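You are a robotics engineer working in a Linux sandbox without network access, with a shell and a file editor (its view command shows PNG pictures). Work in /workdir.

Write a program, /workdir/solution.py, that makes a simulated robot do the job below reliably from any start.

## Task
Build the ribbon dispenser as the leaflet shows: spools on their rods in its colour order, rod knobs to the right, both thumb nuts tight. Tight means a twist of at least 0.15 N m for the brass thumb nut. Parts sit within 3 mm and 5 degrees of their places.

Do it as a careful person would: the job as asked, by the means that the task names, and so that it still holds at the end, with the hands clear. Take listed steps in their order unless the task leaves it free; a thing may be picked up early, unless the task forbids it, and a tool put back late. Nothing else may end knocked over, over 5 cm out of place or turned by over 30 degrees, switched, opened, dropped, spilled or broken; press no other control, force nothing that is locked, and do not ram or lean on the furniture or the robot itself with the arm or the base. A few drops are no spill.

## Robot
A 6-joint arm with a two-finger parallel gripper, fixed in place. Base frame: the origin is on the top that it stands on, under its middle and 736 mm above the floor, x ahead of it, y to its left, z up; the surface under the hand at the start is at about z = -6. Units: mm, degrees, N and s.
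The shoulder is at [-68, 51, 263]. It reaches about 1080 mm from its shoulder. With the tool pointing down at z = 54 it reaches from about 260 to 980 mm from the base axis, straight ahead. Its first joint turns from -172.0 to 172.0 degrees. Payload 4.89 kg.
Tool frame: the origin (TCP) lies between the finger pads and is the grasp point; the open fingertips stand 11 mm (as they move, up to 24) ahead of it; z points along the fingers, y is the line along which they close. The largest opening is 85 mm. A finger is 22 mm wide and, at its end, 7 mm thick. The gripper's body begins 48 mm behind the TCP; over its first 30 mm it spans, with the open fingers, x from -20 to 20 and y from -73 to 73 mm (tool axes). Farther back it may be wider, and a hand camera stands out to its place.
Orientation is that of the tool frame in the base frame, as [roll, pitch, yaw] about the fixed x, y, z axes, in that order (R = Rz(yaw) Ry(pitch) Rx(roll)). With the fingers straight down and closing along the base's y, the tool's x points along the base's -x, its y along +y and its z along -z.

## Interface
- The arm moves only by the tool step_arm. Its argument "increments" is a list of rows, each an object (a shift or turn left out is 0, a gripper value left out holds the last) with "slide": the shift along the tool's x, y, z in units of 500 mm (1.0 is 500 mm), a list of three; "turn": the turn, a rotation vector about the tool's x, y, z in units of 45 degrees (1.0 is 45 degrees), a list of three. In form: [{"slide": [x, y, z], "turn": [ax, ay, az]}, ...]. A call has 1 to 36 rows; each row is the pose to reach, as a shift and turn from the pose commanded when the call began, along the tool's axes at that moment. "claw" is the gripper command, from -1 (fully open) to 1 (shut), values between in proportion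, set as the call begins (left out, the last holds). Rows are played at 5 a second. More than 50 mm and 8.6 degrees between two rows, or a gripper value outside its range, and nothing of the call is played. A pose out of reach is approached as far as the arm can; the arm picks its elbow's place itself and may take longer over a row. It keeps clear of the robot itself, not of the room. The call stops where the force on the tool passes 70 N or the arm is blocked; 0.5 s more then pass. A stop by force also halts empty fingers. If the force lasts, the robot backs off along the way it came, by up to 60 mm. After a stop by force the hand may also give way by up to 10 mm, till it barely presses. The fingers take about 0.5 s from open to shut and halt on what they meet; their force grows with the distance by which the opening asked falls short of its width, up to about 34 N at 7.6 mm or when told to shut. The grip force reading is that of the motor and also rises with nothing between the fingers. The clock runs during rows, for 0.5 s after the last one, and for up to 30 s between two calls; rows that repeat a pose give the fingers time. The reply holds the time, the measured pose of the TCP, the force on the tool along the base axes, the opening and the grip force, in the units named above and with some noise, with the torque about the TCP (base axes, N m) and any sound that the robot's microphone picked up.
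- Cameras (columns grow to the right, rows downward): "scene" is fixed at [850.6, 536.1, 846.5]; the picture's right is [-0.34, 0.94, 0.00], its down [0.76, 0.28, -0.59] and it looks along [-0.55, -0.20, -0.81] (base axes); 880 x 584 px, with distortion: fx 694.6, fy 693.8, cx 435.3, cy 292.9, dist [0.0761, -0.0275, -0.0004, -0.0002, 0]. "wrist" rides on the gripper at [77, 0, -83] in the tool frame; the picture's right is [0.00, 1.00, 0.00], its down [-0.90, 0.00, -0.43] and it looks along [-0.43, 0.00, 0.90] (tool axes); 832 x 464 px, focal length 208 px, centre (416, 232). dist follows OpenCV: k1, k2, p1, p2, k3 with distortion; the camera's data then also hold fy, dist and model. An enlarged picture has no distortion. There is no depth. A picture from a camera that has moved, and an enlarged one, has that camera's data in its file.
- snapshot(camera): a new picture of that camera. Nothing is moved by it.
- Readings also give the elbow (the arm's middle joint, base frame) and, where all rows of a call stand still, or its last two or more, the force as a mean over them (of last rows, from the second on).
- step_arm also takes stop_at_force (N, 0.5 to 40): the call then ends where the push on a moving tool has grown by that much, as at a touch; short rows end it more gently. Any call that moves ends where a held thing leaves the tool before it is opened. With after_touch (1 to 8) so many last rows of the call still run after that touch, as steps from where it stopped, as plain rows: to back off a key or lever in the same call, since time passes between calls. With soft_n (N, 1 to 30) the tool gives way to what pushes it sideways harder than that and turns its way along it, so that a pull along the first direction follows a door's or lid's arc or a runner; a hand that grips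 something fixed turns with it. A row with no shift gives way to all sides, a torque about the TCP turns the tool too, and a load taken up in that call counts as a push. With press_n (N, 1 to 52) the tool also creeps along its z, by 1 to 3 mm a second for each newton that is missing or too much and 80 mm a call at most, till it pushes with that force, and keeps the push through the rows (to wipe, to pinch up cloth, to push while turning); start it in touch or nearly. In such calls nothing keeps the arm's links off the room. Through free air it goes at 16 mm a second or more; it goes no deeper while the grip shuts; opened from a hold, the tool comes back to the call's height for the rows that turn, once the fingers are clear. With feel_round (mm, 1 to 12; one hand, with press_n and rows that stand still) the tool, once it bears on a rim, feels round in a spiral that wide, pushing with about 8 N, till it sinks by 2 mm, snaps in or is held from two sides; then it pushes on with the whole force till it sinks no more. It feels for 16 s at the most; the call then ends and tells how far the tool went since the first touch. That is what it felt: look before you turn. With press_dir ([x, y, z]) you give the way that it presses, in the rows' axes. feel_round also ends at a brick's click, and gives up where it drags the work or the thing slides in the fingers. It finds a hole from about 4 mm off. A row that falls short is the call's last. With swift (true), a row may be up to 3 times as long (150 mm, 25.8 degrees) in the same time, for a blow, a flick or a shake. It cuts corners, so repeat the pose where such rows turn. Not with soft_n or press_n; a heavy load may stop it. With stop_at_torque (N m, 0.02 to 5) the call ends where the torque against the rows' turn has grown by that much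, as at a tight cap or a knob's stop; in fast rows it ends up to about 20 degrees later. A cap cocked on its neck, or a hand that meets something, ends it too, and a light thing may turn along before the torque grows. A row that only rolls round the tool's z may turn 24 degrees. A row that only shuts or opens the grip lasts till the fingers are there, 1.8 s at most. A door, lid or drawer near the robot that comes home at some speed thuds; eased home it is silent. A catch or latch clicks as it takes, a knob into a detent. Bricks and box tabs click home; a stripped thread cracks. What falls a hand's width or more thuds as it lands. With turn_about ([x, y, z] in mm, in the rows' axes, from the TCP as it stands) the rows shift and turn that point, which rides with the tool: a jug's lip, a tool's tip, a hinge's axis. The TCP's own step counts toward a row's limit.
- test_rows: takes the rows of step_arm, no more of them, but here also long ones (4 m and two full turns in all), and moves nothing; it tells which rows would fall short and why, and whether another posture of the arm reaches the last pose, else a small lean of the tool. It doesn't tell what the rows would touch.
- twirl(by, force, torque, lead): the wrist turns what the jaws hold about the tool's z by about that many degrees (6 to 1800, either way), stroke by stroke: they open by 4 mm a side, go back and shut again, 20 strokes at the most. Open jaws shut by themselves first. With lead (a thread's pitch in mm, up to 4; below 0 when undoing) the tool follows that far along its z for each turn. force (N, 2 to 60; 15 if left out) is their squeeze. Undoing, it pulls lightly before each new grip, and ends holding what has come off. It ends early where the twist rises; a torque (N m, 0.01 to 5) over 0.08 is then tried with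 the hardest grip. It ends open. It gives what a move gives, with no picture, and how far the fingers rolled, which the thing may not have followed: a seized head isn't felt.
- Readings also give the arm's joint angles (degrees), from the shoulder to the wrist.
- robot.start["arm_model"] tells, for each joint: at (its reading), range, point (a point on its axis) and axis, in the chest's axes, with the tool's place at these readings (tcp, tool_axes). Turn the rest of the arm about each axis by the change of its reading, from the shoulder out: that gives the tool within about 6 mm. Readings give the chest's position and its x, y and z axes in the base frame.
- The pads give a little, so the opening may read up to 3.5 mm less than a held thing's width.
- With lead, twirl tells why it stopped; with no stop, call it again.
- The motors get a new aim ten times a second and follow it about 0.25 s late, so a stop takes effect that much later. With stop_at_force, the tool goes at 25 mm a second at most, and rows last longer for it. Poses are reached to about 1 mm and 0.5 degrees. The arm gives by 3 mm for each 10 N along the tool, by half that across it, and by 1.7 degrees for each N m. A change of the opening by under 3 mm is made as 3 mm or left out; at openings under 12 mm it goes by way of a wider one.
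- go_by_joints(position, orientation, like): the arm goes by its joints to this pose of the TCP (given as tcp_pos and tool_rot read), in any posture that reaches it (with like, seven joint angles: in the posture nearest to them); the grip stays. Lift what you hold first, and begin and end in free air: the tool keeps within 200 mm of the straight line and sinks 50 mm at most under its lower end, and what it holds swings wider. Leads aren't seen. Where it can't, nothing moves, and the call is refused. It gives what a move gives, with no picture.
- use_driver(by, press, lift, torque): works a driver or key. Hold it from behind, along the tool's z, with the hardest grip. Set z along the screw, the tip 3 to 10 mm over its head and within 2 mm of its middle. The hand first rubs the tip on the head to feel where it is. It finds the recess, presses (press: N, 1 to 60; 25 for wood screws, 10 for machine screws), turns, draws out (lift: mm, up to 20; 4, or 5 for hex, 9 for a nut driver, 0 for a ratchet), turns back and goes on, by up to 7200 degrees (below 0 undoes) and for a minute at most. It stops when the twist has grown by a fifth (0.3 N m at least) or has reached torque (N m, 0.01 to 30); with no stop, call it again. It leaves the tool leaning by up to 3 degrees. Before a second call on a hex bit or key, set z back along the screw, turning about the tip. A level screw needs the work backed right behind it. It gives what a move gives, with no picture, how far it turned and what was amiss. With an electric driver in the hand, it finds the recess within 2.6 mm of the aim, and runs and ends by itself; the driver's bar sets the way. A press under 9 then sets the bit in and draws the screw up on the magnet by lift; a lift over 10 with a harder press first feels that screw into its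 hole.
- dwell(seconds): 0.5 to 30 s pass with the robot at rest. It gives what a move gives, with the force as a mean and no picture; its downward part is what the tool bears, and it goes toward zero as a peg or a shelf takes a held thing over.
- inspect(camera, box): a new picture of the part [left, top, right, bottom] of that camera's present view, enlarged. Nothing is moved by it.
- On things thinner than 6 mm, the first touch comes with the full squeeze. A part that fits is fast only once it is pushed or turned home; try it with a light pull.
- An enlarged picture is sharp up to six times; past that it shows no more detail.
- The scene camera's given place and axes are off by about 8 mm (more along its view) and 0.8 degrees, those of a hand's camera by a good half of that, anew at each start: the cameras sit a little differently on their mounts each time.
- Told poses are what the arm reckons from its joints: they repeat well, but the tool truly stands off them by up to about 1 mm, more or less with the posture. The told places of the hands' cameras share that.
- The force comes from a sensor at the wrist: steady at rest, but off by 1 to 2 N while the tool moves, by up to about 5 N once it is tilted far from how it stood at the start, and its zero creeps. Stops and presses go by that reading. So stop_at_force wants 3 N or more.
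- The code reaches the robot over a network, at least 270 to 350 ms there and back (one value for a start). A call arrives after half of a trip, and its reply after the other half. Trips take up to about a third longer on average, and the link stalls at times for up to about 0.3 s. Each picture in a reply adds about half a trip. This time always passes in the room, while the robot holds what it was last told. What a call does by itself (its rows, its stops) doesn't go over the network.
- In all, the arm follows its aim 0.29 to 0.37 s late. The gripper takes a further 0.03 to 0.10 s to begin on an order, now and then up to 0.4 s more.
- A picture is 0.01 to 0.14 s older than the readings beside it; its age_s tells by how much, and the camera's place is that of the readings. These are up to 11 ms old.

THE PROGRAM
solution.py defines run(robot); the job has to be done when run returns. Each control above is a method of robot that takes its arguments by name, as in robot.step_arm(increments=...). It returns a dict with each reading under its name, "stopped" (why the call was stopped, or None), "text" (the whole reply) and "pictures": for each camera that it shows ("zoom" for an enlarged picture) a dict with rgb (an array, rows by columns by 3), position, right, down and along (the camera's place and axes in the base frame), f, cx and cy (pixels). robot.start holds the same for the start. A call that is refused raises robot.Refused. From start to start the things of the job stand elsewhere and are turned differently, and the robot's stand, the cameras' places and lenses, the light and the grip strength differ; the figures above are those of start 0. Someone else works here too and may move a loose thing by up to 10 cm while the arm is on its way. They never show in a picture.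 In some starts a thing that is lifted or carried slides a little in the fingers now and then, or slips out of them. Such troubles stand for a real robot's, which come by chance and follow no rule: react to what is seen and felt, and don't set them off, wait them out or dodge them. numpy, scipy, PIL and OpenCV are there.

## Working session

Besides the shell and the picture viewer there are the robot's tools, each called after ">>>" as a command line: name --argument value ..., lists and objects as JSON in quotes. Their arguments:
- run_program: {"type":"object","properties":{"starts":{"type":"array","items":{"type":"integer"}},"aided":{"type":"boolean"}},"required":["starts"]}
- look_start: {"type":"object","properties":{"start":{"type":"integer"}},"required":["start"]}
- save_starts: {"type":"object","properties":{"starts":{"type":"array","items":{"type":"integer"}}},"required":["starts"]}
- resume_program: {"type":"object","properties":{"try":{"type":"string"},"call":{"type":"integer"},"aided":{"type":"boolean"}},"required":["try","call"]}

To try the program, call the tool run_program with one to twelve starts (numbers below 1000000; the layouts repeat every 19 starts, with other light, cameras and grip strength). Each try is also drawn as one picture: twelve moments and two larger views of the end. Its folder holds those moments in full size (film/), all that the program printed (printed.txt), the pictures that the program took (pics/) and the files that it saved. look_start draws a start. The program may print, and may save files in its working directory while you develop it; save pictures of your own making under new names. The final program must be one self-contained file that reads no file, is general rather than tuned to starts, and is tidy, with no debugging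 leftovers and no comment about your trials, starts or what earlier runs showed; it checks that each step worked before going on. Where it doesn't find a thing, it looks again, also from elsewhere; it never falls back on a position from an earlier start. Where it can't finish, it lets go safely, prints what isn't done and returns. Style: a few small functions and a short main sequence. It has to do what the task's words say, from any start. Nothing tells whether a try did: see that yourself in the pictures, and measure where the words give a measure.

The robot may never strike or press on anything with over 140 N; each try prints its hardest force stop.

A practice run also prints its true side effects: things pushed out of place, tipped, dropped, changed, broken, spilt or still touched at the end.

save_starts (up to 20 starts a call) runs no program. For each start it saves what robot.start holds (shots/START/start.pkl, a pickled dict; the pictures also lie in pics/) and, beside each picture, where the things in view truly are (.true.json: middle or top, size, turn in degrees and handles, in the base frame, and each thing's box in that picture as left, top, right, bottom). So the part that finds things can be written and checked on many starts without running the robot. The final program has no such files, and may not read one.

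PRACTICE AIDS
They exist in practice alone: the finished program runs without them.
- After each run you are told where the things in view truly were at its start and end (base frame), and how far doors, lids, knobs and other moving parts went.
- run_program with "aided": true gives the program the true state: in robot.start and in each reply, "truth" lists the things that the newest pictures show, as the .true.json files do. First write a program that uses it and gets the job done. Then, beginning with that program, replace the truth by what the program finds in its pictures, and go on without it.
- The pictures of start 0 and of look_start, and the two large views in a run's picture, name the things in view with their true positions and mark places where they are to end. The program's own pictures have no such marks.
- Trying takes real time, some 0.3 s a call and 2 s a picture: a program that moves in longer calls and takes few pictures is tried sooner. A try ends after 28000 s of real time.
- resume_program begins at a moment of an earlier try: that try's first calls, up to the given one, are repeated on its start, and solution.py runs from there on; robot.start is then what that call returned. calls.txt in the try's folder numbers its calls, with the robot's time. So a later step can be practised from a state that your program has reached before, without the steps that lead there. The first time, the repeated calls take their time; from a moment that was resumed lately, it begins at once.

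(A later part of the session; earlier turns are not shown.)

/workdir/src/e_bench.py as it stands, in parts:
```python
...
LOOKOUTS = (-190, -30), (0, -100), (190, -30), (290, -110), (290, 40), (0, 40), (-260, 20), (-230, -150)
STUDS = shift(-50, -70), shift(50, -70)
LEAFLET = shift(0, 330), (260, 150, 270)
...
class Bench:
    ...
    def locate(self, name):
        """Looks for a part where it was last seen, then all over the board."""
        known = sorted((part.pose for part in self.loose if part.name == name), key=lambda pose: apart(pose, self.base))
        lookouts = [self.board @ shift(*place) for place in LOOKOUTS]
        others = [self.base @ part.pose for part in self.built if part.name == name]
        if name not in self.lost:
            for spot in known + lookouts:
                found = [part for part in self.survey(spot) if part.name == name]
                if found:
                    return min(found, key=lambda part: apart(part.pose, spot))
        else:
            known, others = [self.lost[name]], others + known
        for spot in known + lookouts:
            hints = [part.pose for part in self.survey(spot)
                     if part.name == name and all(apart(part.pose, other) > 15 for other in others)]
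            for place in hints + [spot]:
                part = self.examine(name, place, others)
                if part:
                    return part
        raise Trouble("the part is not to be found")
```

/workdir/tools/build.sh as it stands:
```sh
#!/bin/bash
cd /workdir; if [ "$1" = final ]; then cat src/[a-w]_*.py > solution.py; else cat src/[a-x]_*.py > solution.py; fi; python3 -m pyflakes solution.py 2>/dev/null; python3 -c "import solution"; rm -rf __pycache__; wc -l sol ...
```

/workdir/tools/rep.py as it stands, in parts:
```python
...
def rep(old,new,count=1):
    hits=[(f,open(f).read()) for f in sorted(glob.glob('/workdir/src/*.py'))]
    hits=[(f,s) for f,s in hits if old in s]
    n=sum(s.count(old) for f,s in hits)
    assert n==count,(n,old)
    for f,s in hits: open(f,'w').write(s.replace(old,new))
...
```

```bash
cd /workdir && cat src/c_vision.py src/d_arm.py
```

```text
# ---------------------------------------------------------------- seeing

def blur(image, sigma):
    return cv2.GaussianBlur(image, (0, 0), sigma)


def sample(image, pixels):
    """The image's values at an array of (column, row) places."""
    count = pixels.size // 2
    places = np.resize(np.float32(pixels), (count // 512 + 1, 512, 2))
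    values = cv2.remap(image, places, None, cv2.INTER_LINEAR)
    return values.reshape(-1, *image.shape[2:])[:count].reshape(pixels.shape[:-1] + image.shape[2:])


def edge_field(rgb):
    """Per pixel, the cosine and sine of twice the angle of a sharp edge's normal, else zeros."""
    image = blur(np.float32(rgb), 0.8)
    gx, gy = (cv2.Scharr(image, cv2.CV_32F, *order, scale=1 / 32) for order in ((1, 0), (0, 1)))
    field = np.dstack([(gx * gx - gy * gy).sum(2), (2 * gx * gy).sum(2)])
    power, near = norm(field, axis=2), np.ones((5, 5), np.uint8)
    grain = (1.2 + 0.012 * image.mean(2)) ** 2
    return field / (cv2.dilate(power, near) + 4 * cv2.erode(power, near) + grain)[..., None]


def white_of(rgb):
    """The tint of most of a picture."""
    pixels = np.float32(rgb[::8, ::8].reshape(-1, 3))
    pixels = np.vstack([pixels[(pixels.max(1) < 250) & (pixels.min(1) > 60)], np.ones(3)])
    return np.median(pixels / pixels.mean(1, keepdims=True), 0)


def doubled(normal):
    return np.stack([normal[..., 0] ** 2 - normal[..., 1] ** 2, 2 * normal[..., 0] * normal[..., 1]], -1)


def across(direction):
    return unit(np.stack([-direction[..., 1], direction[..., 0]], -1))


class View:
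    """A picture with its camera."""

    def __init__(self, picture, mount=np.eye(4)):
        self.rgb, self.focal, self.white = picture["rgb"], picture["f"], white_of(picture["rgb"])
        self.centre = np.array([picture["cx"], picture["cy"]]) - 0.5
        self.told = shift(*picture["position"])
        axes = np.column_stack([picture["right"], picture["down"], picture["along"]])
        self.told[:3, :3] = Rotation.from_matrix(axes).as_matrix()
        self.pose = self.told @ mount
        self.field = edge_field(self.rgb)
        self.clear = np.pad(np.ones(np.subtract(self.rgb.shape[:2], 8), np.uint8), 4)
        self.screens, self.layers = [], {}

    def project(self, points):
        local = (points - self.pose[:3, 3]) @ self.pose[:3, :3]
        return self.centre + self.focal * local[..., :2] / np.maximum(local[..., 2:], 1)

    def scale(self, points):
        """Pixels per millimetre at these points."""
        return self.focal / np.maximum((points - self.pose[:3, 3]) @ self.pose[:3, 2], 1)

    def shows(self, points):
        return sample(self.clear, self.project(points)) > 0

    def colours(self, points):
        """Hue, saturation and brightness at these points."""
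        rgb = np.float32(sample(self.rgb, self.project(points)) / self.white)
        return np.moveaxis(cv2.cvtColor(rgb.reshape(1, -1, 3), cv2.COLOR_RGB2HSV).reshape(rgb.shape), -1, 0)

    def hide(self, solids):
        for corners in solids:
            hull = cv2.convexHull(np.int32(self.project(corners)))
            cv2.fillConvexPoly(self.clear, hull, 0)
        self.field *= self.clear[..., None]

    def layer(self, middle, reach):
        """The edge field, in cells of 2 mm, of the picture laid onto the level plane through a point."""
        if (*middle, reach) not in self.layers:
            line = np.arange(-reach, reach + 1.0)
            pixels = self.project(np.dstack([*np.meshgrid(line, line), np.zeros((len(line),) * 2)]) + middle)
            field = edge_field(sample(self.rgb, pixels)) * sample(self.clear, pixels)[..., None]
            self.layers[(*middle, reach)] = cv2.split(blur(field, 1.5)[::2, ::2])
        return self.layers[(*middle, reach)]

    def facing(self, shape, pose):
        """The rows of a shape that show from here, with the outlines of shafts put in place."""
        rays = unit(apply(inv(pose), self.pose[:3, 3]) - shape[:, :3])
        shape = shape.copy()
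        shape[:, :3] += shape[:, 12:] * unit(np.cross(shape[:, 3:6], rays))
        front = np.maximum((shape[:, 6:9] * rays).sum(1), (shape[:, 9:12] * rays).sum(1)) > 0.1
        front &= self.shows(apply(pose, shape[:, :3]))
        lines = apply(pose, shape[:, None, :3] + np.arange(2, 130, 4)[:, None] * rays[:, None])
        for screen, half in self.screens:
            if apart(screen, pose) > 15:
                front &= distances(lines, screen, half).min(1) > 0
        return shape[front]

    def draw(self, shape, poses):
        """The pixels of a shape's points in one or many poses, and the edges' normals there."""
        axes = np.swapaxes(poses[..., :3, :3], -1, -2)
        points = shape[:, :3] @ axes + poses[..., None, :3, 3]
        pixels = self.project(points)
        return pixels, across(self.project(points + 0.1 * shape[:, 3:6] @ axes) - pixels)

    def match(self, shape, pose, reach):
        """For each row, the pixel of a like edge within reach (mm), its normal, and whether there is one."""
        pixels, normals = self.draw(shape, pose)
        span = np.maximum(reach * self.scale(apply(pose, shape[:, :3])), 1.2)[:, None]

        def likeness(steps):
            places = pixels[:, None] + steps[..., None] * normals[:, None]
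            return (sample(self.field, places) * doubled(normals)[:, None]).sum(2)

        line = np.linspace(-1, 1, 41)
        best = (likeness(span * line) * (1 - 0.5 * line ** 2)).argmax(1)
        steps = span * line[best, None] + 2 * line
        weights = likeness(steps)
        found = weights[:, 20] > 0.3
        weights = np.maximum(weights - 0.6 * weights[:, 20:21], 1e-6)
        step = (steps * weights).sum(1) / weights.sum(1)
        return pixels + step[:, None] * normals, normals, found & (abs(step) < span[:, 0])


def sweep(view, kind, rest, ground, reach, count):
    """The likeliest poses of a thing that rests in a certain way within reach of a point on the board."""
    shape = moved(kind.shape, rest.pose)
    shape = shape[(abs(shape[:, 5]) < 0.7) & (shape[:, [8, 11]].max(1) > 0.4)]
    shape[:, :2] += shape[:, 12:] * across(shape[:, 3:5])
    shape = shape[np.linspace(0, len(shape) - 1, min(len(shape), 70)).astype(int)]
    margin, cells = int(norm(kind.half) / 2) + 2, reach + 1
    layers = [view.layer(ground + (0, 0, z), reach + 2 * margin) for z in 3 * np.round(shape[:, 2] / 3)]
    line = np.arange(-reach, reach + 1.0, 2)
    places = np.dstack([*np.meshgrid(line, line), np.zeros((cells, cells))]) + ground
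    period = next(angle for angle in (10, 180, 360)
                  if any(np.allclose(turn(z=angle) @ rest.pose, rest.pose @ twin) for twin in kind.twins))
    best, best_turn = np.zeros((cells, cells), np.float32), np.zeros((cells, cells))
    for angle in range(0, period, 4 if max(kind.half) > 30 else 10):
        turned, score = moved(shape, turn(z=angle)), np.zeros_like(best)
        corners = np.round(turned[:, :2] / 2).astype(int) + margin
        for (column, row), layer, weights in zip(corners, layers, doubled(across(turned[:, 3:5]))):
            for field, weight in zip(layer, weights / len(shape)):
                cv2.scaleAdd(field[row:row + cells, column:column + cells], weight, score, score)
        better = score > np.maximum(best, 0.035)
        if better.any():
            spots = places[better][:, None] + apply(turn(z=angle) @ rest.pose, kind.spots)
            better[better] = kind.looks(*view.colours(spots))
        best[better], best_turn[better] = score[better], angle
    peaks = (best == cv2.dilate(best, np.ones((9, 9)))) & (best > 0)
    order = np.argsort(-best[peaks])[:count]
    return [shift(*place) @ turn(z=angle) @ rest.pose
            for place, angle in zip(places[peaks][order], best_turn[peaks][order])]


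def settle(view, shape, pose, spread):
    """The step from a pose that best covers edges, by random search; spread is in the axes of the pose."""
    shape = view.facing(shape, pose)
    if len(shape) < 8:
        return np.zeros(6)
    random, scale = np.random.default_rng(0), view.scale(pose[:3, 3])
    steps = random.normal(size=(1500, 6)) * spread
    for softness in (1.5, 1.0, 0.7, 0.5, 0.3):
        pixels, normals = view.draw(shape, pose @ offset(steps))
        score = (sample(blur(view.field, softness * scale), pixels) * doubled(normals)).sum((1, 2))
        best = steps[np.argsort(-score)[:20]]
        jitter = 0.6 * best.std(0) + 0.02 * np.array(spread)
        steps = np.vstack([best, best[random.integers(0, 10, 400)] + random.normal(size=(400, 6)) * jitter])
    return best[0]


def refine(views, shape, pose, spread, reaches, first_step=(0,) * 6, mount_spread=(0,) * 6):
    """Least-squares fit of a pose, and of the camera's mount if that is given a spread, to edges."""
    spreads = np.r_[spread, mount_spread]
    free, cameras = spreads > 0, [view.pose for view in views]

    def assume(values):
        steps = np.zeros(12)
        steps[free] = values * spreads[free]
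        for view, camera in zip(views, cameras):
            view.pose = camera @ offset(steps[6:])
        return pose @ offset(steps[:6])

    def misses(values, matches, reach):
        placed = assume(values)
        gaps = [((view.project(apply(placed, points)) - pixels) * normals).sum(1) / view.scale(apply(placed, points))
                for view, points, pixels, normals in matches]
        gaps = np.concatenate(gaps) * 4 / reach
        return np.r_[0.4 * np.sign(gaps) * np.sqrt(np.log1p(gaps ** 2)), values]

    values = np.r_[first_step, np.zeros(6)][free] / spreads[free]
    for reach in reaches:
        placed, matches = assume(values), []
        for view in views:
            rows = view.facing(shape, placed)
            if len(rows):
                pixels, normals, found = view.match(rows, placed, reach)
                matches.append((view, rows[found, :3], pixels[found], normals[found]))
        if matches:
            values = least_squares(misses, values, args=(matches, reach), max_nfev=20).x
    return assume(values)


def support(view, shape, pose):
    """The share of a shape's edges that the picture shows where they should be."""
    rows = view.facing(shape, pose)
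    return view.match(rows, pose, 0.7)[2].sum() / max(len(rows), 0.16 * len(shape)) if len(rows) else 0.0


def fit(view, shape, pose, spread, reaches=(1.5, 0.8)):
    """The support for, and the pose of, a shape that is expected near a pose."""
    pose = refine([view], shape, pose, spread, reaches, settle(view, shape, pose, spread))
    return support(view, shape, pose), pose


def trace(view, shape, seen, pose):
    """The edges of a shape that a picture shows at one pose, shifted so as to lie exactly on it at another."""
    rows = view.facing(shape, seen)
    pixels, _, found = view.match(rows, seen, 0.8)
    points = apply(pose, rows[:, :3])
    points += (pixels - view.project(points)) / view.scale(points)[:, None] @ view.pose[:3, :2].T
    return np.c_[apply(inv(pose), points), rows[:, 3:12], np.zeros(len(rows))][found]


def name_of(view, kind, pose):
    """What the thing at a pose is called, if its colours suit its kind."""
    colours = view.colours(apply(pose, kind.spots))
    if not kind.looks(*colours):
        return None
    return list(RIBBONS)[ribbon_gaps(*colours[:2]).argmin()] if kind is SPOOL else kind.name


def best_first(entries):
    return sorted(entries, key=lambda entry: -entry[0])


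def find_parts(view, ground, reach):
    """All parts that lie as they are laid out, within reach of a point on the board."""
    fits = [(*fit(view, kind.shape, pose, rest.play), kind, rest) for kind in KINDS.values() for rest in kind.rests
            for pose in sweep(view, kind, rest, ground, reach, 6)]
    found = []
    for share, pose, kind, rest in best_first(fits):
        name = name_of(view, kind, pose)
        if name and share > kind.support and all(apart(pose, other.pose) > 22 for other in found):
            found.append(Part(name, kind, squared(kind, pose), rest.play))
    return found


def find_fallen(views, name, last, ground, others):
    """The poses, best first, that two views suggest for a part last seen at a pose; others are those like it."""
    def is_it(pose):
        rays = [unit(place[:3, 3] - views[0].pose[:3, 3]) for place in (pose, *others)]
        return name_of(views[0], kind, pose) == name and all(norm(ray - rays[0]) > 0.05 for ray in rays[1:])

    kind, fits = KINDS.get(name, SPOOL), []
    guesses = [fit(views[0], kind.shape, pose, rest.play) for rest in fallen_rests(kind)
               for pose in list(filter(is_it, sweep(views[0], kind, rest, ground, 120, 40)))[:3]]
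    for _, pose in best_first(guesses)[:8] + [fit(views[1], kind.shape, last, (3,) * 6)]:
        ray = unit(pose[:3, 3] - views[0].pose[:3, 3])
        for depth in range(-16, 17, 8):
            both = refine(views, kind.shape, shift(*depth * ray) @ pose, (8,) * 6, (3, 2, 1.2, 0.8))
            fits.append((np.mean([support(view, kind.shape, both) for view in views]), squared(kind, both)))
    return [Part(name, kind, pose) for share, pose in best_first(fits) if share > 0.55 and is_it(pose)]


def find_base(view, ground, reach, spread):
    """The support for, and the pose of, the dispenser's base within reach of a point on the board."""
    fits = [fit(view, BASE.shape, pose, spread, (3, 1.5))
            for rest in BASE.rests for pose in sweep(view, BASE, rest, ground, reach, 3)]
    return best_first(fits + [(0, None)])[0]


# ---------------------------------------------------------------- the arm

FIRST_AXIS, WRIST_OFFSET, HAND_LENGTH = np.array([60.0, 0.0]), 134.0, 256.0


class Trouble(Exception):
    """A step has not worked."""


def homeward(pose):
    """The heading at which the last joint stands in the middle of its range, at a pose's place."""
    spoke = pose[:2, 3] - FIRST_AXIS
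    return bearing(spoke) + 180 - np.degrees(np.arcsin(WRIST_OFFSET / max(norm(spoke), WRIST_OFFSET)))


def heading_and_tilt(pose):
    """A tool pose's heading, counted from where the last joint is centred, and its tilt as a rotation vector."""
    axis = np.cross((0, 0, -1), pose[:3, 2])
    tilt = unit(axis) * np.degrees(np.arctan2(norm(axis), -pose[2, 2]))
    home = homeward(pose)
    return np.r_[home + wrap(bearing((turn(*-tilt) @ pose)[:, 0]) - home), tilt]


def uncramped(pose):
    """A tool pose, shifted outward if the wrist is so near that the arm would meet the robot's body."""
    wrist = apply(pose, (0, 0, -HAND_LENGTH))
    spoke, least = wrist[:2] - FIRST_AXIS, 285 + 0.45 * max(275 - wrist[2], 0)
    return shift(*unit(spoke) * max(least - norm(spoke), 0)) @ pose


def line_of_poses(start, goal, step):
    a, b = (np.r_[pose[:3, 3], heading_and_tilt(pose)] for pose in (start, goal))
    count = int(max(norm(b[:3] - a[:3]) / step, (abs(b[3] - a[3]) + norm(b[4:] - a[4:])) / 8.4)) + 1
    poses = [start]
    for p in np.linspace(a, b, count + 1)[1:]:
        way = between(poses[-1], uncramped(shift(*p[:3]) @ turn(*p[4:]) @ pointing(p[3])))
        poses += list(poses[-1] @ offset(np.linspace(0 * way, way, int(norm(way[:3]) / step) + 2)[1:]))
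    return poses[1:]


def path_through(poses, step):
    path = [poses[0]]
    for goal in poses[1:]:
        path += line_of_poses(path[-1], uncramped(goal), step)
    return path[1:]


def rows_of(steps):
    return [{"slide": (step[:3] / 500).tolist(), "turn": (step[3:] / 45).tolist()} for step in steps]


class Arm:
    """Moves to poses given in the base frame and takes pictures with the hand's camera."""

    def __init__(self, robot):
        self.robot, self.reply = robot, robot.start
        self.aim = self.pose
        self.lens = View(robot.start["pictures"]["wrist"])
        self.camera, self.mount = inv(self.pose) @ self.lens.told, np.eye(4)

    @property
    def pose(self):
        pose = shift(*self.reply["tcp_pos"])
        pose[:3, :3] = Rotation.from_euler("xyz", self.reply["tool_rot"], degrees=True).as_matrix()
        return pose

    @property
    def opening(self):
        return self.reply["opening"]

    def can_reach(self, *goals):
        poses, steps = path_through((self.aim, *goals), 45), [np.zeros(6)]
        for pose in poses[::-(len(poses) // 36 + 1)][::-1]:
            step = between(self.aim, pose)
            if norm(step[3:] - steps[-1][3:]) > 180:
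                step[3:] -= 360 * unit(step[3:])
            steps.append(step)
        try:
            return "every row is in reach" in self.robot.test_rows(increments=rows_of(steps[1:]))["text"]
        except self.robot.Refused:
            return False

    def play(self, steps, opening=None, **options):
        """Plays shifts and turns from the present aim; tells whether something stopped them."""
        if opening is not None:
            options["claw"] = 1 - 2 * opening / 85
        try:
            self.reply = self.robot.step_arm(increments=rows_of(steps), **options)
        except self.robot.Refused as refusal:
            raise Trouble("a move was refused") from refusal
        short = "out of reach" in self.reply["text"]
        self.aim = self.pose if short or self.reply["stopped"] else self.aim @ offset(steps[-1])
        if short:
            raise Trouble("a pose is out of reach")
        return bool(self.reply["stopped"])

    def go(self, *goals, step=45.0, **options):
        """Goes through goals on straight lines and comes to rest; tells whether something stopped it."""
        poses = path_through((self.aim, *goals), step)
        poses += poses[-1:] * 2
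        while poses:
            steps = [between(self.aim, pose) for pose in poses[:36]]
            steps = list(itertools.takewhile(lambda six: norm(six[3:]) < 170, steps))
            if self.play(steps, **options):
                return True
            poses = poses[len(steps):]
        error = between(self.aim, self.pose)
        self.aim = self.aim @ offset(error if norm(error[:3]) > 1.5 else error / 2)
        return False

    def move(self, *goals, **options):
        """Goes through goals that should be free."""
        if self.go(*goals, **options):
            raise Trouble(f"a move was stopped ({self.reply['stopped']})")

    def move_exactly(self, goal, **options):
        """Goes to a goal gently, and once more while the joints have come to rest beside it."""
        for _ in range(4):
            self.move(goal, step=5, stop_at_force=5, **options)
            if norm(between(goal, self.pose)[:3]) < 0.7:
                return

    def nudge(self, direction, distance):
        """Goes a short way, and makes up for what the joints fall short of it or overrun it."""
        start = self.pose[:3, 3]
        for _ in range(5):
            rest = distance - (self.pose[:3, 3] - start) @ direction
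            if abs(rest) < 0.3 or self.go(shift(*rest * direction) @ self.aim, step=3, stop_at_force=4):
                return

    def grip(self, opening):
        self.play(np.zeros((2, 6)), opening)

    def look(self, middle, half):
        """An enlarged picture of a space of this half size round a pose."""
        self.lens.pose = self.pose @ self.camera @ self.mount
        corners = self.lens.project(apply(middle, unit(block(*[(-1, 0, 1)] * 3)) * half))
        size = np.array(self.lens.rgb.shape[1::-1])
        low = np.clip(corners.min(0), 0, size - 80)
        high = np.clip(corners.max(0), low + 80, size)
        reply = self.robot.inspect(camera="wrist", box=[int(value) for value in (*low, *high)])
        view = View(reply["pictures"]["zoom"], self.mount)
        view.hide(apply(self.pose, solid) for solid in finger_solids(self.opening))
        return view
```

```bash
cd /workdir && cat src/g_steps.py src/x_debug.py; cat tools/prep.py; cat tools/ev.py; ls runs | tail -8
```

```text
# ---------------------------------------------------------------- the leaflet's steps

ROWS = {47: ("teal", "purple", "blue"), -13: ("pink", "red", "yellow")}    # by y, from left to right
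SPOOL_LANES = (-18, -24.5), (5, -1.5), (23, 22.5)                          # x on the way down and at rest
ROD_PATH = ((50, 56, 15), (39, 52.5, 15), (33, 51, 15), (27, 51.2, 15), (22, 52.3, 9), (12, 50.6, 8), (4, 51.5, 5.5),
            (-11, 50.6, 4.5), (-19, 51.5, 3), (-30, 54.3, 0), (-65.7, 54.3, 0))   # tip: x, z, slope
ROD_FEELERS = (0, 1.2), (0, -1.2), (1.2, 0), (-1.2, 0), (0, 2.4), (0, -2.4)                      # y, z
END_PLAY = 3.2                                                             # between a centred row and a panel
THREAD_PITCH, HALF_STROKE, TIGHT = 1.0, 135.0, 0.15
TRIES = 8


def get_bearings(bench):
    if bench.base is None:
        bench.sight_base()
    bench.calibrate()
    for place in LOOKOUTS[2::-1]:
        bench.survey(bench.board @ shift(*place))
    bench.racks = [(bench.on_board(part.pose), part.kind.rack) for part in bench.loose if part.kind.rack]


def fit_panel(bench, x):
    take(bench, bench.locate("panel"), 270)
    place = shift(x, 17, 37.5) @ turn(z=270 if bench.held.grip is PANEL.grips[0] else 90)
    carry(bench, bench.base @ shift(z=22) @ place)
    bench.look_at_base()
    insert(bench, bench.base @ place, 14, 8)
    release(bench)
    confirm(bench, Part("panel", PANEL, place))


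def fit_spool(bench, colour, lane, y):
    """Brings a spool in from the front; in the front row the hand is tipped away from the back one."""
    stance = turn(z=180) @ turn(x=-15 if y < 0 else 0) @ turn(y=90)
    place = shift(lane[1], y, 48) @ stance
    take(bench, bench.locate(colour), 135)
    carry(bench, bench.base @ shift(lane[0] / 2, -105, 56) @ stance)
    bench.look_at_base()
    for point in ((lane[0], -75, 55), (lane[0], y, 55), (lane[1], y, 51)):
        guide(bench, bench.base @ shift(*point) @ stance)
    if lower(bench, bench.base @ place, 4) > 3:
        raise Trouble("the spool does not sit in the cradle")
    release(bench, 5.5)
    confirm(bench, Part(colour, SPOOL, place))


def progress(bench, pose, y):
    """How many points of its path through a row a rod at this pose has passed."""
    tip = apply(inv(bench.base) @ pose, (ROD.half[0], 0, 0))
    in_row = norm(tip[1:] - (y, 55)) < 14 and pose[:3, 0] @ bench.base[:3, 0] < -0.8
    return sum(x > tip[0] for x, *_ in ROD_PATH) if in_row else 0


def thread(bench, y):
    """Feeds the held rod through a row of spools; backs it out again if it finds no way."""
    def feed(index, feeler, force):
        x, z, slope = ROD_PATH[index]
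        pose = bench.base @ shift(x, y + feeler[0], z + feeler[1]) @ turn(z=180) @ turn(y=slope) @ shift(-ROD.half[0])
        return not bench.arm.go(pose @ inv(bench.held.pose), step=3, stop_at_force=force)

    reached, feeler, feelers = progress(bench, bench.arm.pose @ bench.held.pose, y) - 1, (0, 0), list(ROD_FEELERS)
    while reached < len(ROD_PATH) - 1:
        if feed(reached + 1, feeler, 3.5):
            reached += 1
        elif not still_holding(bench):
            raise Trouble("the part is not in the fingers")
        elif feelers:
            feeler, reached = feelers.pop(0), max(reached - 1, 0)
            feed(reached, feeler, 6)
        else:
            for index in range(reached, -1, -1):
                feed(index, (0, 0), 10)
            raise Trouble("the rod catches")


def centre_row(bench, y):
    """Draws a rod along by its knob till it and the spools that ride on it are all close to their places."""
    left, _, right, rod = (part for part in bench.built if part.pose[1, 3] == y)
    arm, grip, along = bench.arm, ROD.grips[0], bench.base[:3, 0]
    for _ in range(4):
        bench.travel(bench.base @ rod.pose @ grip.tool @ shift(z=-60), opening=grip.opening)
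        bench.look_at_base()
        errors = np.array([misfit(bench, part)[0] for part in (left, right, rod)])
        if not 2.1 < abs(errors).max() < np.inf:
            return
        arm.move_exactly(bench.base @ shift(errors[2]) @ rod.pose @ grip.tool)
        arm.grip(0)
        lead = errors[2] - errors[:2].mean()
        if abs(lead) > 1.8:
            arm.nudge(along, -errors[2] - np.copysign(END_PLAY, lead))
            arm.nudge(along, np.copysign(END_PLAY, lead))
        else:
            arm.nudge(along, -errors[:2].mean())
        release(bench)


def fit_rod(bench, y):
    """The rod drags the spools against the left panel; so it goes in a little too far and brings them back."""
    place, rod = shift(5, y, 53) @ turn(z=180), bench.locate("rod")
    if "rod" in bench.lost and not progress(bench, rod.pose, y):
        confirm(bench, bench.built.pop())
    take(bench, rod, 180)
    if not progress(bench, bench.held.part.pose, y):
        carry(bench, bench.base @ shift(118, 0, 22) @ place @ turn(y=15))
        bench.look_at_base()
    thread(bench, y)
    bench.arm.go(shift(z=-1) @ bench.arm.aim, stop_at_force=3)
    bench.arm.nudge(bench.base[:3, 0], END_PLAY)
    release(bench)
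    bench.built[-3:] = [spool._replace(pose=shift(x, y, 51.5) @ turn(y=90))
                        for spool, x in zip(bench.built[-3:], (-23.5, 0, 23.5))]
    confirm(bench, Part("rod", ROD, place))
    centre_row(bench, y)


def fit_bar(bench):
    place = shift(0, -70, 34.5) @ turn(z=180)
    take(bench, bench.locate("bar"), 180)
    carry(bench, bench.base @ shift(120, -60, 10) @ place)
    carry(bench, bench.base @ shift(z=28) @ place)
    bench.look_at_base()
    insert(bench, bench.base @ place, 20, 5)
    release(bench)
    confirm(bench, Part("bar", BAR, place))


def roll(arm, angle, step, sink=0.0, **options):
    """Turns the tool about its own z."""
    count = int(abs(angle) / step) + 1
    return arm.play(np.linspace(np.zeros(6), (0, 0, sink, 0, 0, angle), count + 1)[1:], **options)


def tighten(arm, zero):
    """Turns on by degrees till the twist is twice what counts as tight; returns the greatest twist."""
    twists = [0.0]
    while len(twists) < 18 and twists[-1] < 2 * TIGHT:
        roll(arm, 3, 5)
        twists.append(arm.reply["ft_torque"][2] - zero)
    return max(twists)


def screw_down(arm):
    """Runs the held nut down in strokes with a light grip, then tightens it with a firm one."""
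    home = homeward(arm.pose)
    start = shift(*arm.pose[:3, 3]) @ pointing(home + HALF_STROKE)
    for _ in range(14):
        before = heading_and_tilt(arm.aim)[0]
        stroke = max(before - home + HALF_STROKE, 0)
        seated = roll(arm, stroke, 15, THREAD_PITCH * stroke / 360, stop_at_torque=0.1)
        after = heading_and_tilt(arm.aim)[0]
        start = shift(z=THREAD_PITCH * (after - before) / 360) @ start
        arm.grip(31)
        roll(arm, after - home - HALF_STROKE, 24)
        arm.move(start)
        zero = arm.reply["ft_torque"][2]
        arm.grip(0 if seated else 23.5)
        if abs(arm.opening - NUT.grips[0].width) > 3.5:
            raise Trouble("the nut is not on its stud")
        if seated and tighten(arm, zero) > 1.5 * TIGHT:
            return
    raise Trouble("the nut does not get tight")


def fit_nut(bench, stud):
    heading = homeward(bench.base @ stud) + HALF_STROKE - bearing(bench.base[:, 0])
    place = stud @ shift(z=46.5) @ turn(z=heading)
    take(bench, bench.locate("nut"), heading)
    if apart(bench.held.part.pose, bench.base @ stud) > 3:
        carry(bench, bench.base @ shift(z=20) @ place)
        bench.look_at_base()
        insert(bench, bench.base @ shift(z=6) @ place, 5, 4)
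    part_with(bench)
    screw_down(bench.arm)
    release(bench, 5.5)
    confirm(bench, Part("nut", NUT, place))


def steps():
    yield "right panel", fit_panel, (40.5,)
    yield "left panel", fit_panel, (-40.5,)
    for y, colours in ROWS.items():
        for colour, lane in zip(colours, SPOOL_LANES):
            yield f"{colour} spool", fit_spool, (colour, lane, y)
        yield f"rod of the {colours[0]} spool's row", fit_rod, (y,)
    yield "guide bar", fit_bar, ()
    yield "left nut", fit_nut, (STUDS[0],)
    yield "right nut", fit_nut, (STUDS[1],)


def build(bench):
    """Works through the steps, beginning one anew if it goes wrong; returns the titles of those left."""
    tries = Counter()
    while (todo := list(steps())[len(bench.built):]) and tries[todo[0][0]] < TRIES:
        title, step, arguments = todo[0]
        tries[title] += 1
        try:
            if not bench.racks:
                get_bearings(bench)
            step(bench, *arguments)
        except Trouble as trouble:
            print(f"{title}: {trouble}.")
            let_go(bench)
    return [title for title, *_ in todo]


def inspect_work(bench):
    """Lifts the hand clear and looks at the dispenser; returns the titles of the parts that are not at their places."""
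    doubtful = [(title, part) for (title, *_), part in zip(steps(), bench.built)]
    for lean, swing in ((15, 0), (15, 90), (15, -90)):
        with suppress(Trouble):
            if doubtful:
                bench.travel(gaze(bench.base @ shift(z=50), 220, lean, swing), opening=85)
                bench.look_at_base()
                doubtful = [(title, part) for title, part in doubtful if norm(misfit(bench, part)) > 3]
    return [title for title, _ in doubtful]


def run(robot):
    bench = Bench(robot)
    left = build(bench)
    for rod in (part for part in bench.built if part.kind is ROD):
        with suppress(Trouble):
            centre_row(bench, rod.pose[1, 3])
    left = inspect_work(bench) + left
    print("Not done: " + ", ".join(left) if left else "The dispenser is built.")


# ---- debug
import pickle, sys
np.set_printoptions(suppress=True,precision=1,linewidth=200)
LOG=[]; DBG={'bench':None,'calls':0}
def note(*a):
    with open('debug.txt','a') as f: print(*a,file=f)
def dump(p):
    with open('log.pkl','ab') as f: pickle.dump(p,f)
def W(pose):
    b=DBG['bench']; B=np.eye(4) if b is None or b.board is None else b.board
    return inv(B)@pose
def who(n=2):
    f=sys._getframe(n); out=[]
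    while f and f.f_code.co_name not in('build','run'):
        if f.f_code.co_name[0] not in '_<' and f.f_code.co_name not in('go','move'): out.append(f.f_code.co_name)
        f=f.f_back
    return '<'.join(out[:2])
class Spy:
    def __init__(s,r): s.r=r; s.last=None
    def __getattr__(s,n):
        a=getattr(s.r,n)
        if n in('start','Refused'): return a
        def _f(**k):
            s.last=a(**k); DBG['calls']+=1
            if n=='step_arm': DBG['move']=DBG['calls']
            if n=='test_rows' and 'every row is in reach' not in s.last['text']: note('  test_rows',who(),s.last['text'][:160].replace('\n',' '))
            return s.last
        return _f
_binit=Bench.__init__
def _dinit(self,robot):
    if RESUME: robot.start['pictures']=robot.snapshot(camera='wrist')['pictures']
    DBG['bench']=self; self.board=None; _binit(self,Spy(robot))
    if RESUME:
        s=pickle.loads(RESUME); up=lambda L:[Part(n,KINDS[k],p,pl) for n,k,p,pl in L]
        self.board,self.base,self.arm.mount,self.loose,self.built,self.racks,self.lost=s['board'],s['base'],s['mount'],up(s['loose']),up(s['built']),s['racks'],s['lost']; DBG['calls']=s['state']+1
Bench.__init__=_dinit
_look=Arm.look
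def _dlook(self,*a,**k):
    v=_look(self,*a,**k); r=self.robot.last
    p=dict(r['pictures']['zoom']); p.update(tool=self.pose,opening=self.opening,mount=self.mount,truth=r.get('truth'),board=DBG['bench'].board,held=DBG['bench'].held and DBG['bench'].held.pose)
    p['rgb']=cv2.imencode('.png',p['rgb'])[1]
    v.number=len(LOG); v.truth=r.get('truth'); LOG.append(0); dump(p)
    return v
Arm.look=_dlook
_fit=fit
def fit(view,shape,pose,spread,*a):
    u,q=_fit(view,shape,pose,spread,*a); w=who()
    if 'find_' in w or not hasattr(view,'number'): return u,q
    dump(dict(fit=view.number,shape=np.float32(shape),pose=q,prior=pose,screens=view.screens,who=w))
    c=q@DBG['bench'].held.pose if 'look_at_held' in w else q
    if 'base' in w.split('<')[0]: c=c@shift(z=25)
    t=''
    if view.truth:
        th=min(view.truth,key=lambda t:norm(np.array(t['centre'])-c[:3,3]))
        t=f"-true {th['name'][:10]} {W(c)[:3,3]-W(shift(*th['centre']))[:3,3]} tilt {th['tilt']}"
    note(f'  FIT v{view.number} {w} {u:.2f}',W(c)[:3,3],'d',between(pose,q),t)
    return u,q
_play=Arm.play
def _dplay(self,steps,*a,**k):
    try: return _play(self,steps,*a,**k)
    finally:
        r=self.reply; p=W(self.pose); R=W(np.eye(4))[:3,:3]
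        extra=[l for l in r['text'].split('\n') if l.split(':')[0] not in ('time','tcp_pos','tool_rot','ft_force','ft_torque','opening','finger_force','joint angles','elbow','chest position','chest axes',"joints allow a turn about the tool's z of",'mean force','stops so far') and 'changed by as much' not in l]
        if WATCH: extra+=[str(W(shift(*t['centre']))[:3,3])+(f"y{t['yaw']:.0f}t{t['tilt']}" if 'base' in t['name'] else '') for t in r.get('truth') or [] if any(w in t['name'] for w in WATCH)]
        note(f"    #{DBG['calls']} t{r['time']:.0f}",who(),p[:3,3],'F',R@r['ft_force'],f"Tz {r['ft_torque'][2]}",'op',r['opening'],'STOP' if r['stopped'] else '',*[e[:150] for e in extra])
Arm.play=_dplay
_survey=Bench.survey
def _dsurvey(self,spot):
    seen=_survey(self,spot)
    note(f'  SURVEY v{self.overview.number}',*[f"{p.name}{'^' if abs(p.pose[2,2])<.5 else ''}{W(p.pose)[:2,3].round().astype(int)}" for p in seen])
    return seen
Bench.survey=_dsurvey
_examine=Bench.examine
def _dexamine(self,name,spot,others):
    p=_examine(self,name,spot,others); n=len(LOG)-1
    dump(dict(examine=n-1,name=name,ground=self.on_board(spot),others=others,screens=[(self.base@q.pose,q.kind.half) for q in self.built]))
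    if p:
        for k in (n-1,n): dump(dict(fit=k,shape=np.float32(p.kind.shape),pose=p.pose,screens=[],who='examine'))
    note(f'  EXAMINE v{n-1}',name,p and f"{W(p.pose)[:3,3].round()} h{bearing(W(p.pose)[:,0]):.0f} {p.pose[2,:3].round(1)}",'true',*[f"{W(shift(*t['centre']))[:3,3].round()}t{t['tilt']}" for t in self.arm.robot.last.get('truth') or [] if name in t['name']])
    return p
Bench.examine=_dexamine
_tighten=tighten
def tighten(arm,zero):
    g=_tighten(arm,zero); note(f'  TIGHT {g:.2f} zero {zero}',arm.reply['finger_force']); return g
def _wrapstep(f):
    def _g(bench,*a):
        note('STEP',f.__name__,*[x for x in a if isinstance(x,(str,int,float))],len(bench.built),'call',DBG.get('move'))
        pk=lambda L:[(p.name,p.kind.name,p.pose,p.play) for p in L]
        dump(dict(state=DBG.get('move'),board=bench.board,base=bench.base,mount=bench.arm.mount,loose=pk(bench.loose),built=pk(bench.built),racks=bench.racks,lost=bench.lost))
        return f(bench,*a)
    return _g
get_bearings,fit_panel,fit_spool,fit_rod,fit_bar,fit_nut,inspect_work=map(_wrapstep,(get_bearings,fit_panel,fit_spool,fit_rod,fit_bar,fit_nut,inspect_work))
_print=print
def print(*a,**k):
    if 'file' in k or 'was stopped (None' not in a[0]: _print(*a,**k)
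    if 'file' not in k: note('PRINT',*a)
# drops of my own: INJECT maps a kind to the way (mm) after successive picks (None: no drop)
INJECT={}; CHANCE=0; MAXDROPS=2; RESUME=None; WATCH=(); UPTO=13
_steps=steps
def steps(): return list(_steps())[:UPTO]
_pick=pick
def pick(bench,part,grip,twin):
    DBG['drop']=None
    note('  PICK',part.name,'grip',[g is grip for g in part.kind.grips].index(True),between(bench.board,part.pose@twin@grip.tool)[:3],heading_and_tilt(part.pose@twin@grip.tool))
    _pick(bench,part,grip,twin); q=INJECT.get(part.kind.name)
    rng=DBG.setdefault('rng',np.random.default_rng(int(abs(bench.board[0,3])*1000))); key=('n',len(bench.built))
    ch=CHANCE.get(part.kind.name,0) if isinstance(CHANCE,dict) else CHANCE
    if rng.random()<ch and DBG.get(key,0)<MAXDROPS:
        DBG[key]=DBG.get(key,0)+1; far=apart(part.pose,bench.base)
        DBG['drop']=rng.uniform(3,dict(panel=far+70,spool=far+200,rod=300,bar=far+90,nut=far+40)[part.kind.name] if not grip.then else 170)
    if q:
        t=q.pop(0)
        if t is not None: DBG['drop']=t
_play2=Arm.play
def _iplay(self,steps,*a,**k):
    b=DBG['bench']; t=DBG.get('drop')
    if t is not None and b.held and not a:
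        way=np.cumsum(norm(np.diff(np.array([np.zeros(6),*steps])*(1,1,1,.5,.5,.5),axis=0),axis=1)); DBG['drop']=t-way[-1]
    if t is not None and b.held and not a and way[-1]>t:
        n=int(np.clip((way<t).sum(),1,len(steps))); DBG['drop']=None
        _play2(self,steps[:n],**k); note('INJECT',b.held.part.name,W(self.pose@b.held.pose)[:3,3])
        more=[between(offset(steps[n-1]),offset(s)) for s in steps[n:n+2]] or [np.zeros(6)]
        _play2(self,more,min(self.opening+5,85),**k); return True
    return _play2(self,steps,*a,**k)
Arm.play=_iplay
# prep.py [RUN CALL] ['python line' ...]: debug build, optionally with the bench's state at a step of an earlier run
import os,sys,pickle
os.system('/workdir/tools/build.sh'); a=sys.argv[1:]; out=open('/workdir/solution.py','a')
if a and '=' not in a[0]:
    f=open(f'/workdir/runs/{a[0]}/log.pkl','rb')
    while (p:=pickle.load(f)).get('state')!=int(a[1]): pass
    print('RESUME=',pickle.dumps(p),file=out); a=a[2:]
for l in a: print(l,file=out)
# ev.py runs...: end errors from the truth of the last pictures (aided) or from the program's own last fits
exec(open('/workdir/tools/dev.py').read())
import re
T={'teal':[(-23.5,47,51.5)],'purple':[(0,47,51.5)],'blue':[(23.5,47,51.5)],'pink':[(-23.5,-13,51.5)],'red':[(0,-13,51.5)],'yellow':[(23.5,-13,51.5)],
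'panel':[(-40.5,17,37.5),(40.5,17,37.5)],'rod':[(5,47,53),(5,-13,53)],'bar':[(0,-70,34.5)],'nut':[(-50,-70,46.5),(50,-70,46.5)]}
def short(n):
    for k in T:
        if k in n.split(): return k
for run in sys.argv[1:]:
    run=run.rstrip('/').split('/')[-1]
    P=[p for p in load(run) if 'rgb' in p]; d=open(f'/workdir/runs/{run}/debug.txt').read(); s=''
    tr=P[-1].get('truth')
    if tr:
        b=[t for t in tr if 'dispenser' in t['name']][0]; B=shift(*b['centre'])@shift(z=-25)@turn(z=b['yaw'])
        if abs(wrap(b['yaw']-bearing(P[-1]['board'][:,0])))>90: B=B@turn(z=180)
        for t in tr:
            k=short(t['name'])
            if k:
                e=min((apply(inv(B),t['centre'])-q for q in T[k]),key=norm)
                s+=f"{k[:3]} {e[0]:.1f}/{norm(e):.1f}{'!!' if norm(e)>2.5 else ''} "
    fin=d[d.rfind('STEP inspect'):]
    X=lambda t:[float(x.split()[0]) for x in re.findall(r'misfit\S* \S+ \[[^\]]*\] d \[([^\]]*)',t)]
    Z=lambda t:[float(x.split()[2]) for x in re.findall(r'misfit\S* \S+ \[[^\]]*\] d \[([^\]]*)',t)]
    first=re.findall(r'misfit<centre_row \S+ \[[^\]]*\] d \[([^\]]*)',d); first=' '.join(f'{a.split()[2]},{b.split()[2]},{-float(c.split()[0])}' for a,b,c in zip(first[::3],first[1::3],first[2::3]))
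    own=f"rods {first}->{[-X(fin)[i] for i in (5,9)]} spools {[Z(fin)[i] for i in (2,4,6,8)]}" if len(X(fin))>12 else ''
    print(run,s,own,'| tight',*re.findall(r'TIGHT (\S+)',d),'| min misfit',min(re.findall(r'misfit\S* (\S+)',d)),'| feel',d.count('since the first touch'),*re.findall(r'heard: (\w+)',d))
028_start16
028_start8
029_start8
030_start8
031_start0
031_start10
031_start4
031_start6
```

```bash
cd /workdir && cat tools/rep.py && python3 - <<'E'
exec(open('tools/rep.py').read())
rep('src/e_bench.py','known, others = [self.lost[name]], others + known','known, others = [self.lost[name]], (others + known)[:1] if name in PAIRS else []')
rep('src/e_bench.py','STUDS = shift','PAIRS = "panel", "rod", "nut"\nSTUDS = shift')
E
python3 tools/prep.py
```

```text
import glob
def rep(old,new,count=1):
    hits=[(f,open(f).read()) for f in sorted(glob.glob('/workdir/src/*.py'))]
    hits=[(f,s) for f,s in hits if old in s]
    n=sum(s.count(old) for f,s in hits)
    assert n==count,(n,old)
    for f,s in hits: open(f,'w').write(s.replace(old,new))
def redef(name,new):
    """replace a whole def (function or method) by name"""
    import re
    n=0
    for f in sorted(glob.glob('/workdir/src/[a-w]*.py')):
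        s=open(f).read(); m=re.search(r'^( *)def '+name+r'\(',s,re.M)
        if not m: continue
        ind=len(m.group(1)); lines=s[m.start():].split('\n'); k=1
        while k<len(lines) and (not lines[k].strip() or len(lines[k])-len(lines[k].lstrip())>ind): k+=1
        j=k
        while not lines[k-1].strip(): k-=1
        if not new: out=s[:m.start()]+'\n'.join(lines[j:])
        else: out=s[:m.start()]+new.strip('\n')+'\n'+'\n'.join(lines[k:])
        open(f,'w').write(out.rstrip('\n')+'\n'); n+=1
    assert n==1,(n,name)
1524 solution.pyTraceback (most recent call last):
  File "<stdin>", line 2, in <module>
  File "<string>", line 6, in rep
AssertionError: (0, 'src/e_bench.py')
```

```bash
cd /workdir && python3 - <<'E'
exec(open('tools/rep.py').read())
rep('known, others = [self.lost[name]], others + known','known, others = [self.lost[name]], (others + known)[:1] if name in PAIRS else []')
rep('STUDS = shift','PAIRS = "panel", "rod", "nut"\nSTUDS = shift')
E
python3 tools/prep.py
```

```text
1525 solution.py
```

>>> run_program --starts '[1,3]' --aided true

```text
start 1: the program ran to its end; ended at 1188 s after 566 calls; force stops 0; side effects: none; picture: runs/032_start1/film.png
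truly, at the start (base frame, mm): green side panel middle [91.0, 360.0, 36.0], turned 48.0 degrees; green side panel middle [128.0, 401.0, 36.0], turned 48.0 degrees; spool rod middle [328.0, 610.0, 21.0], turned -132.0 degrees; spool rod middle [365.0, 651.0, 21.0], turned -132.0 degrees; pink ribbon spool middle [160.0, 258.0, 15.0], turned 48.0 degrees; red ribbon spool middle [482.0, 594.0, 15.0], turned 48.0 degrees; yellow ribbon spool middle [479.0, 462.0, 15.0], turned 48.0 degrees; teal ribbon spool middle [249.0, 246.0, 15.0], turned -18.0 degrees; purple ribbon spool middle [419.0, 523.0, 15.0], turned 48.0 degrees; blue ribbon spool middle [217.0, 328.0, 15.0], turned 48.0 degrees; guide bar middle [399.0, 695.0, 21.0], turned 138.0 degrees; brass thumb nut middle [338.0, 312.0, 12.0], turned -66.0 degrees; brass thumb nut middle [410.0, 425.0, 12.0], turned -107.0 degrees; dispenser base middle [269.0, 469.0, 29.0], turned 48.0 degrees; cream work board middle [288.0, 452.0, 9.0], turned 48.0 degrees
truly, at the end (base frame, mm): green side panel middle [229.0, 450.0, 42.0], turned 48.0 degrees; green side panel middle [283.0, 510.0, 42.0], turned 47.0 degrees; spool rod middle [237.0, 505.0, 57.0], turned -42.0 degrees; spool rod middle [282.0, 463.0, 57.0], turned -42.0 degrees; pink ribbon spool middle [264.0, 444.0, 56.0], turned 138.0 degrees; red ribbon spool middle [278.0, 460.0, 56.0], turned 138.0 degrees; yellow ribbon spool middle [293.0, 476.0, 56.0], turned 138.0 degrees; teal ribbon spool middle [219.0, 485.0, 56.0], turned -42.0 degrees; purple ribbon spool middle [234.0, 501.0, 56.0], turned 138.0 degrees; blue ribbon spool middle [249.0, 518.0, 56.0], turned 138.0 degrees; guide bar middle [321.0, 422.0, 39.0], turned 47.0 degrees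; brass thumb nut middle [355.0, 459.0, 51.0], turned -80.0 degrees; brass thumb nut middle [287.0, 385.0, 51.0], turned -123.0 degrees; dispenser base middle [269.0, 469.0, 29.0], turned 48.0 degrees; cream work board middle [288.0, 452.0, 9.0], turned 48.0 degrees; leaflet middle [100.0, 713.0, 131.0], turned 47.0 degrees
yellow spool: the part is not where it was.
The dispenser is built.

start 3: the program ran to its end; ended at 1132 s after 562 calls; force stops 0; side effects: none; picture: runs/032_start3/film.png
truly, at the start (base frame, mm): green side panel middle [330.0, 178.0, 36.0], turned 3.0 degrees; green side panel middle [385.0, 181.0, 36.0], turned 3.0 degrees; spool rod middle [674.0, 186.0, 21.0], turned -177.0 degrees; spool rod middle [729.0, 188.0, 21.0], turned -177.0 degrees; pink ribbon spool middle [305.0, 57.0, 15.0], turned 3.0 degrees; red ribbon spool middle [771.0, 64.0, 15.0], turned 3.0 degrees; yellow ribbon spool middle [675.0, -25.0, 15.0], turned 3.0 degrees; teal ribbon spool middle [404.0, -55.0, 15.0], turned 42.0 degrees; purple ribbon spool middle [676.0, 60.0, 15.0], turned 3.0 degrees; blue ribbon spool middle [384.0, 77.0, 15.0], turned 168.0 degrees; guide bar middle [784.0, 195.0, 21.0], turned 93.0 degrees; brass thumb nut middle [504.0, -13.0, 12.0], turned -156.0 degrees; brass thumb nut middle [593.0, 12.0, 12.0], turned 175.0 degrees
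truly, at the end (base frame, mm): green side panel middle [490.0, 143.0, 42.0], turned 3.0 degrees; green side panel middle [572.0, 147.0, 42.0], turned 2.0 degrees; spool rod middle [535.0, 176.0, 57.0], turned -88.0 degrees; spool rod middle [537.0, 115.0, 57.0], turned -88.0 degrees; pink ribbon spool middle [510.0, 114.0, 56.0], turned 92.0 degrees; red ribbon spool middle [532.0, 115.0, 56.0], turned 92.0 degrees; yellow ribbon spool middle [554.0, 116.0, 56.0], turned 92.0 degrees; teal ribbon spool middle [507.0, 175.0, 56.0], turned 92.0 degrees; purple ribbon spool middle [529.0, 176.0, 56.0], turned -88.0 degrees; blue ribbon spool middle [552.0, 177.0, 56.0], turned -88.0 degrees; guide bar middle [535.0, 58.0, 39.0], turned 3.0 degrees; brass thumb nut middle [585.0, 60.0, 51.0], turned -172.0 degrees; brass thumb nut middle [485.0, 56.0, 51.0], turned -178.0 degrees; dispenser base middle [532.0, 128.0, 29.0], turned 3.0 degrees; cream work board middle [533.0, 103.0, 9.0], turned 3.0 degrees; leaflet middle [474.0, 399.0, 131.0], turned 5.0 degrees
The dispenser is built.
```

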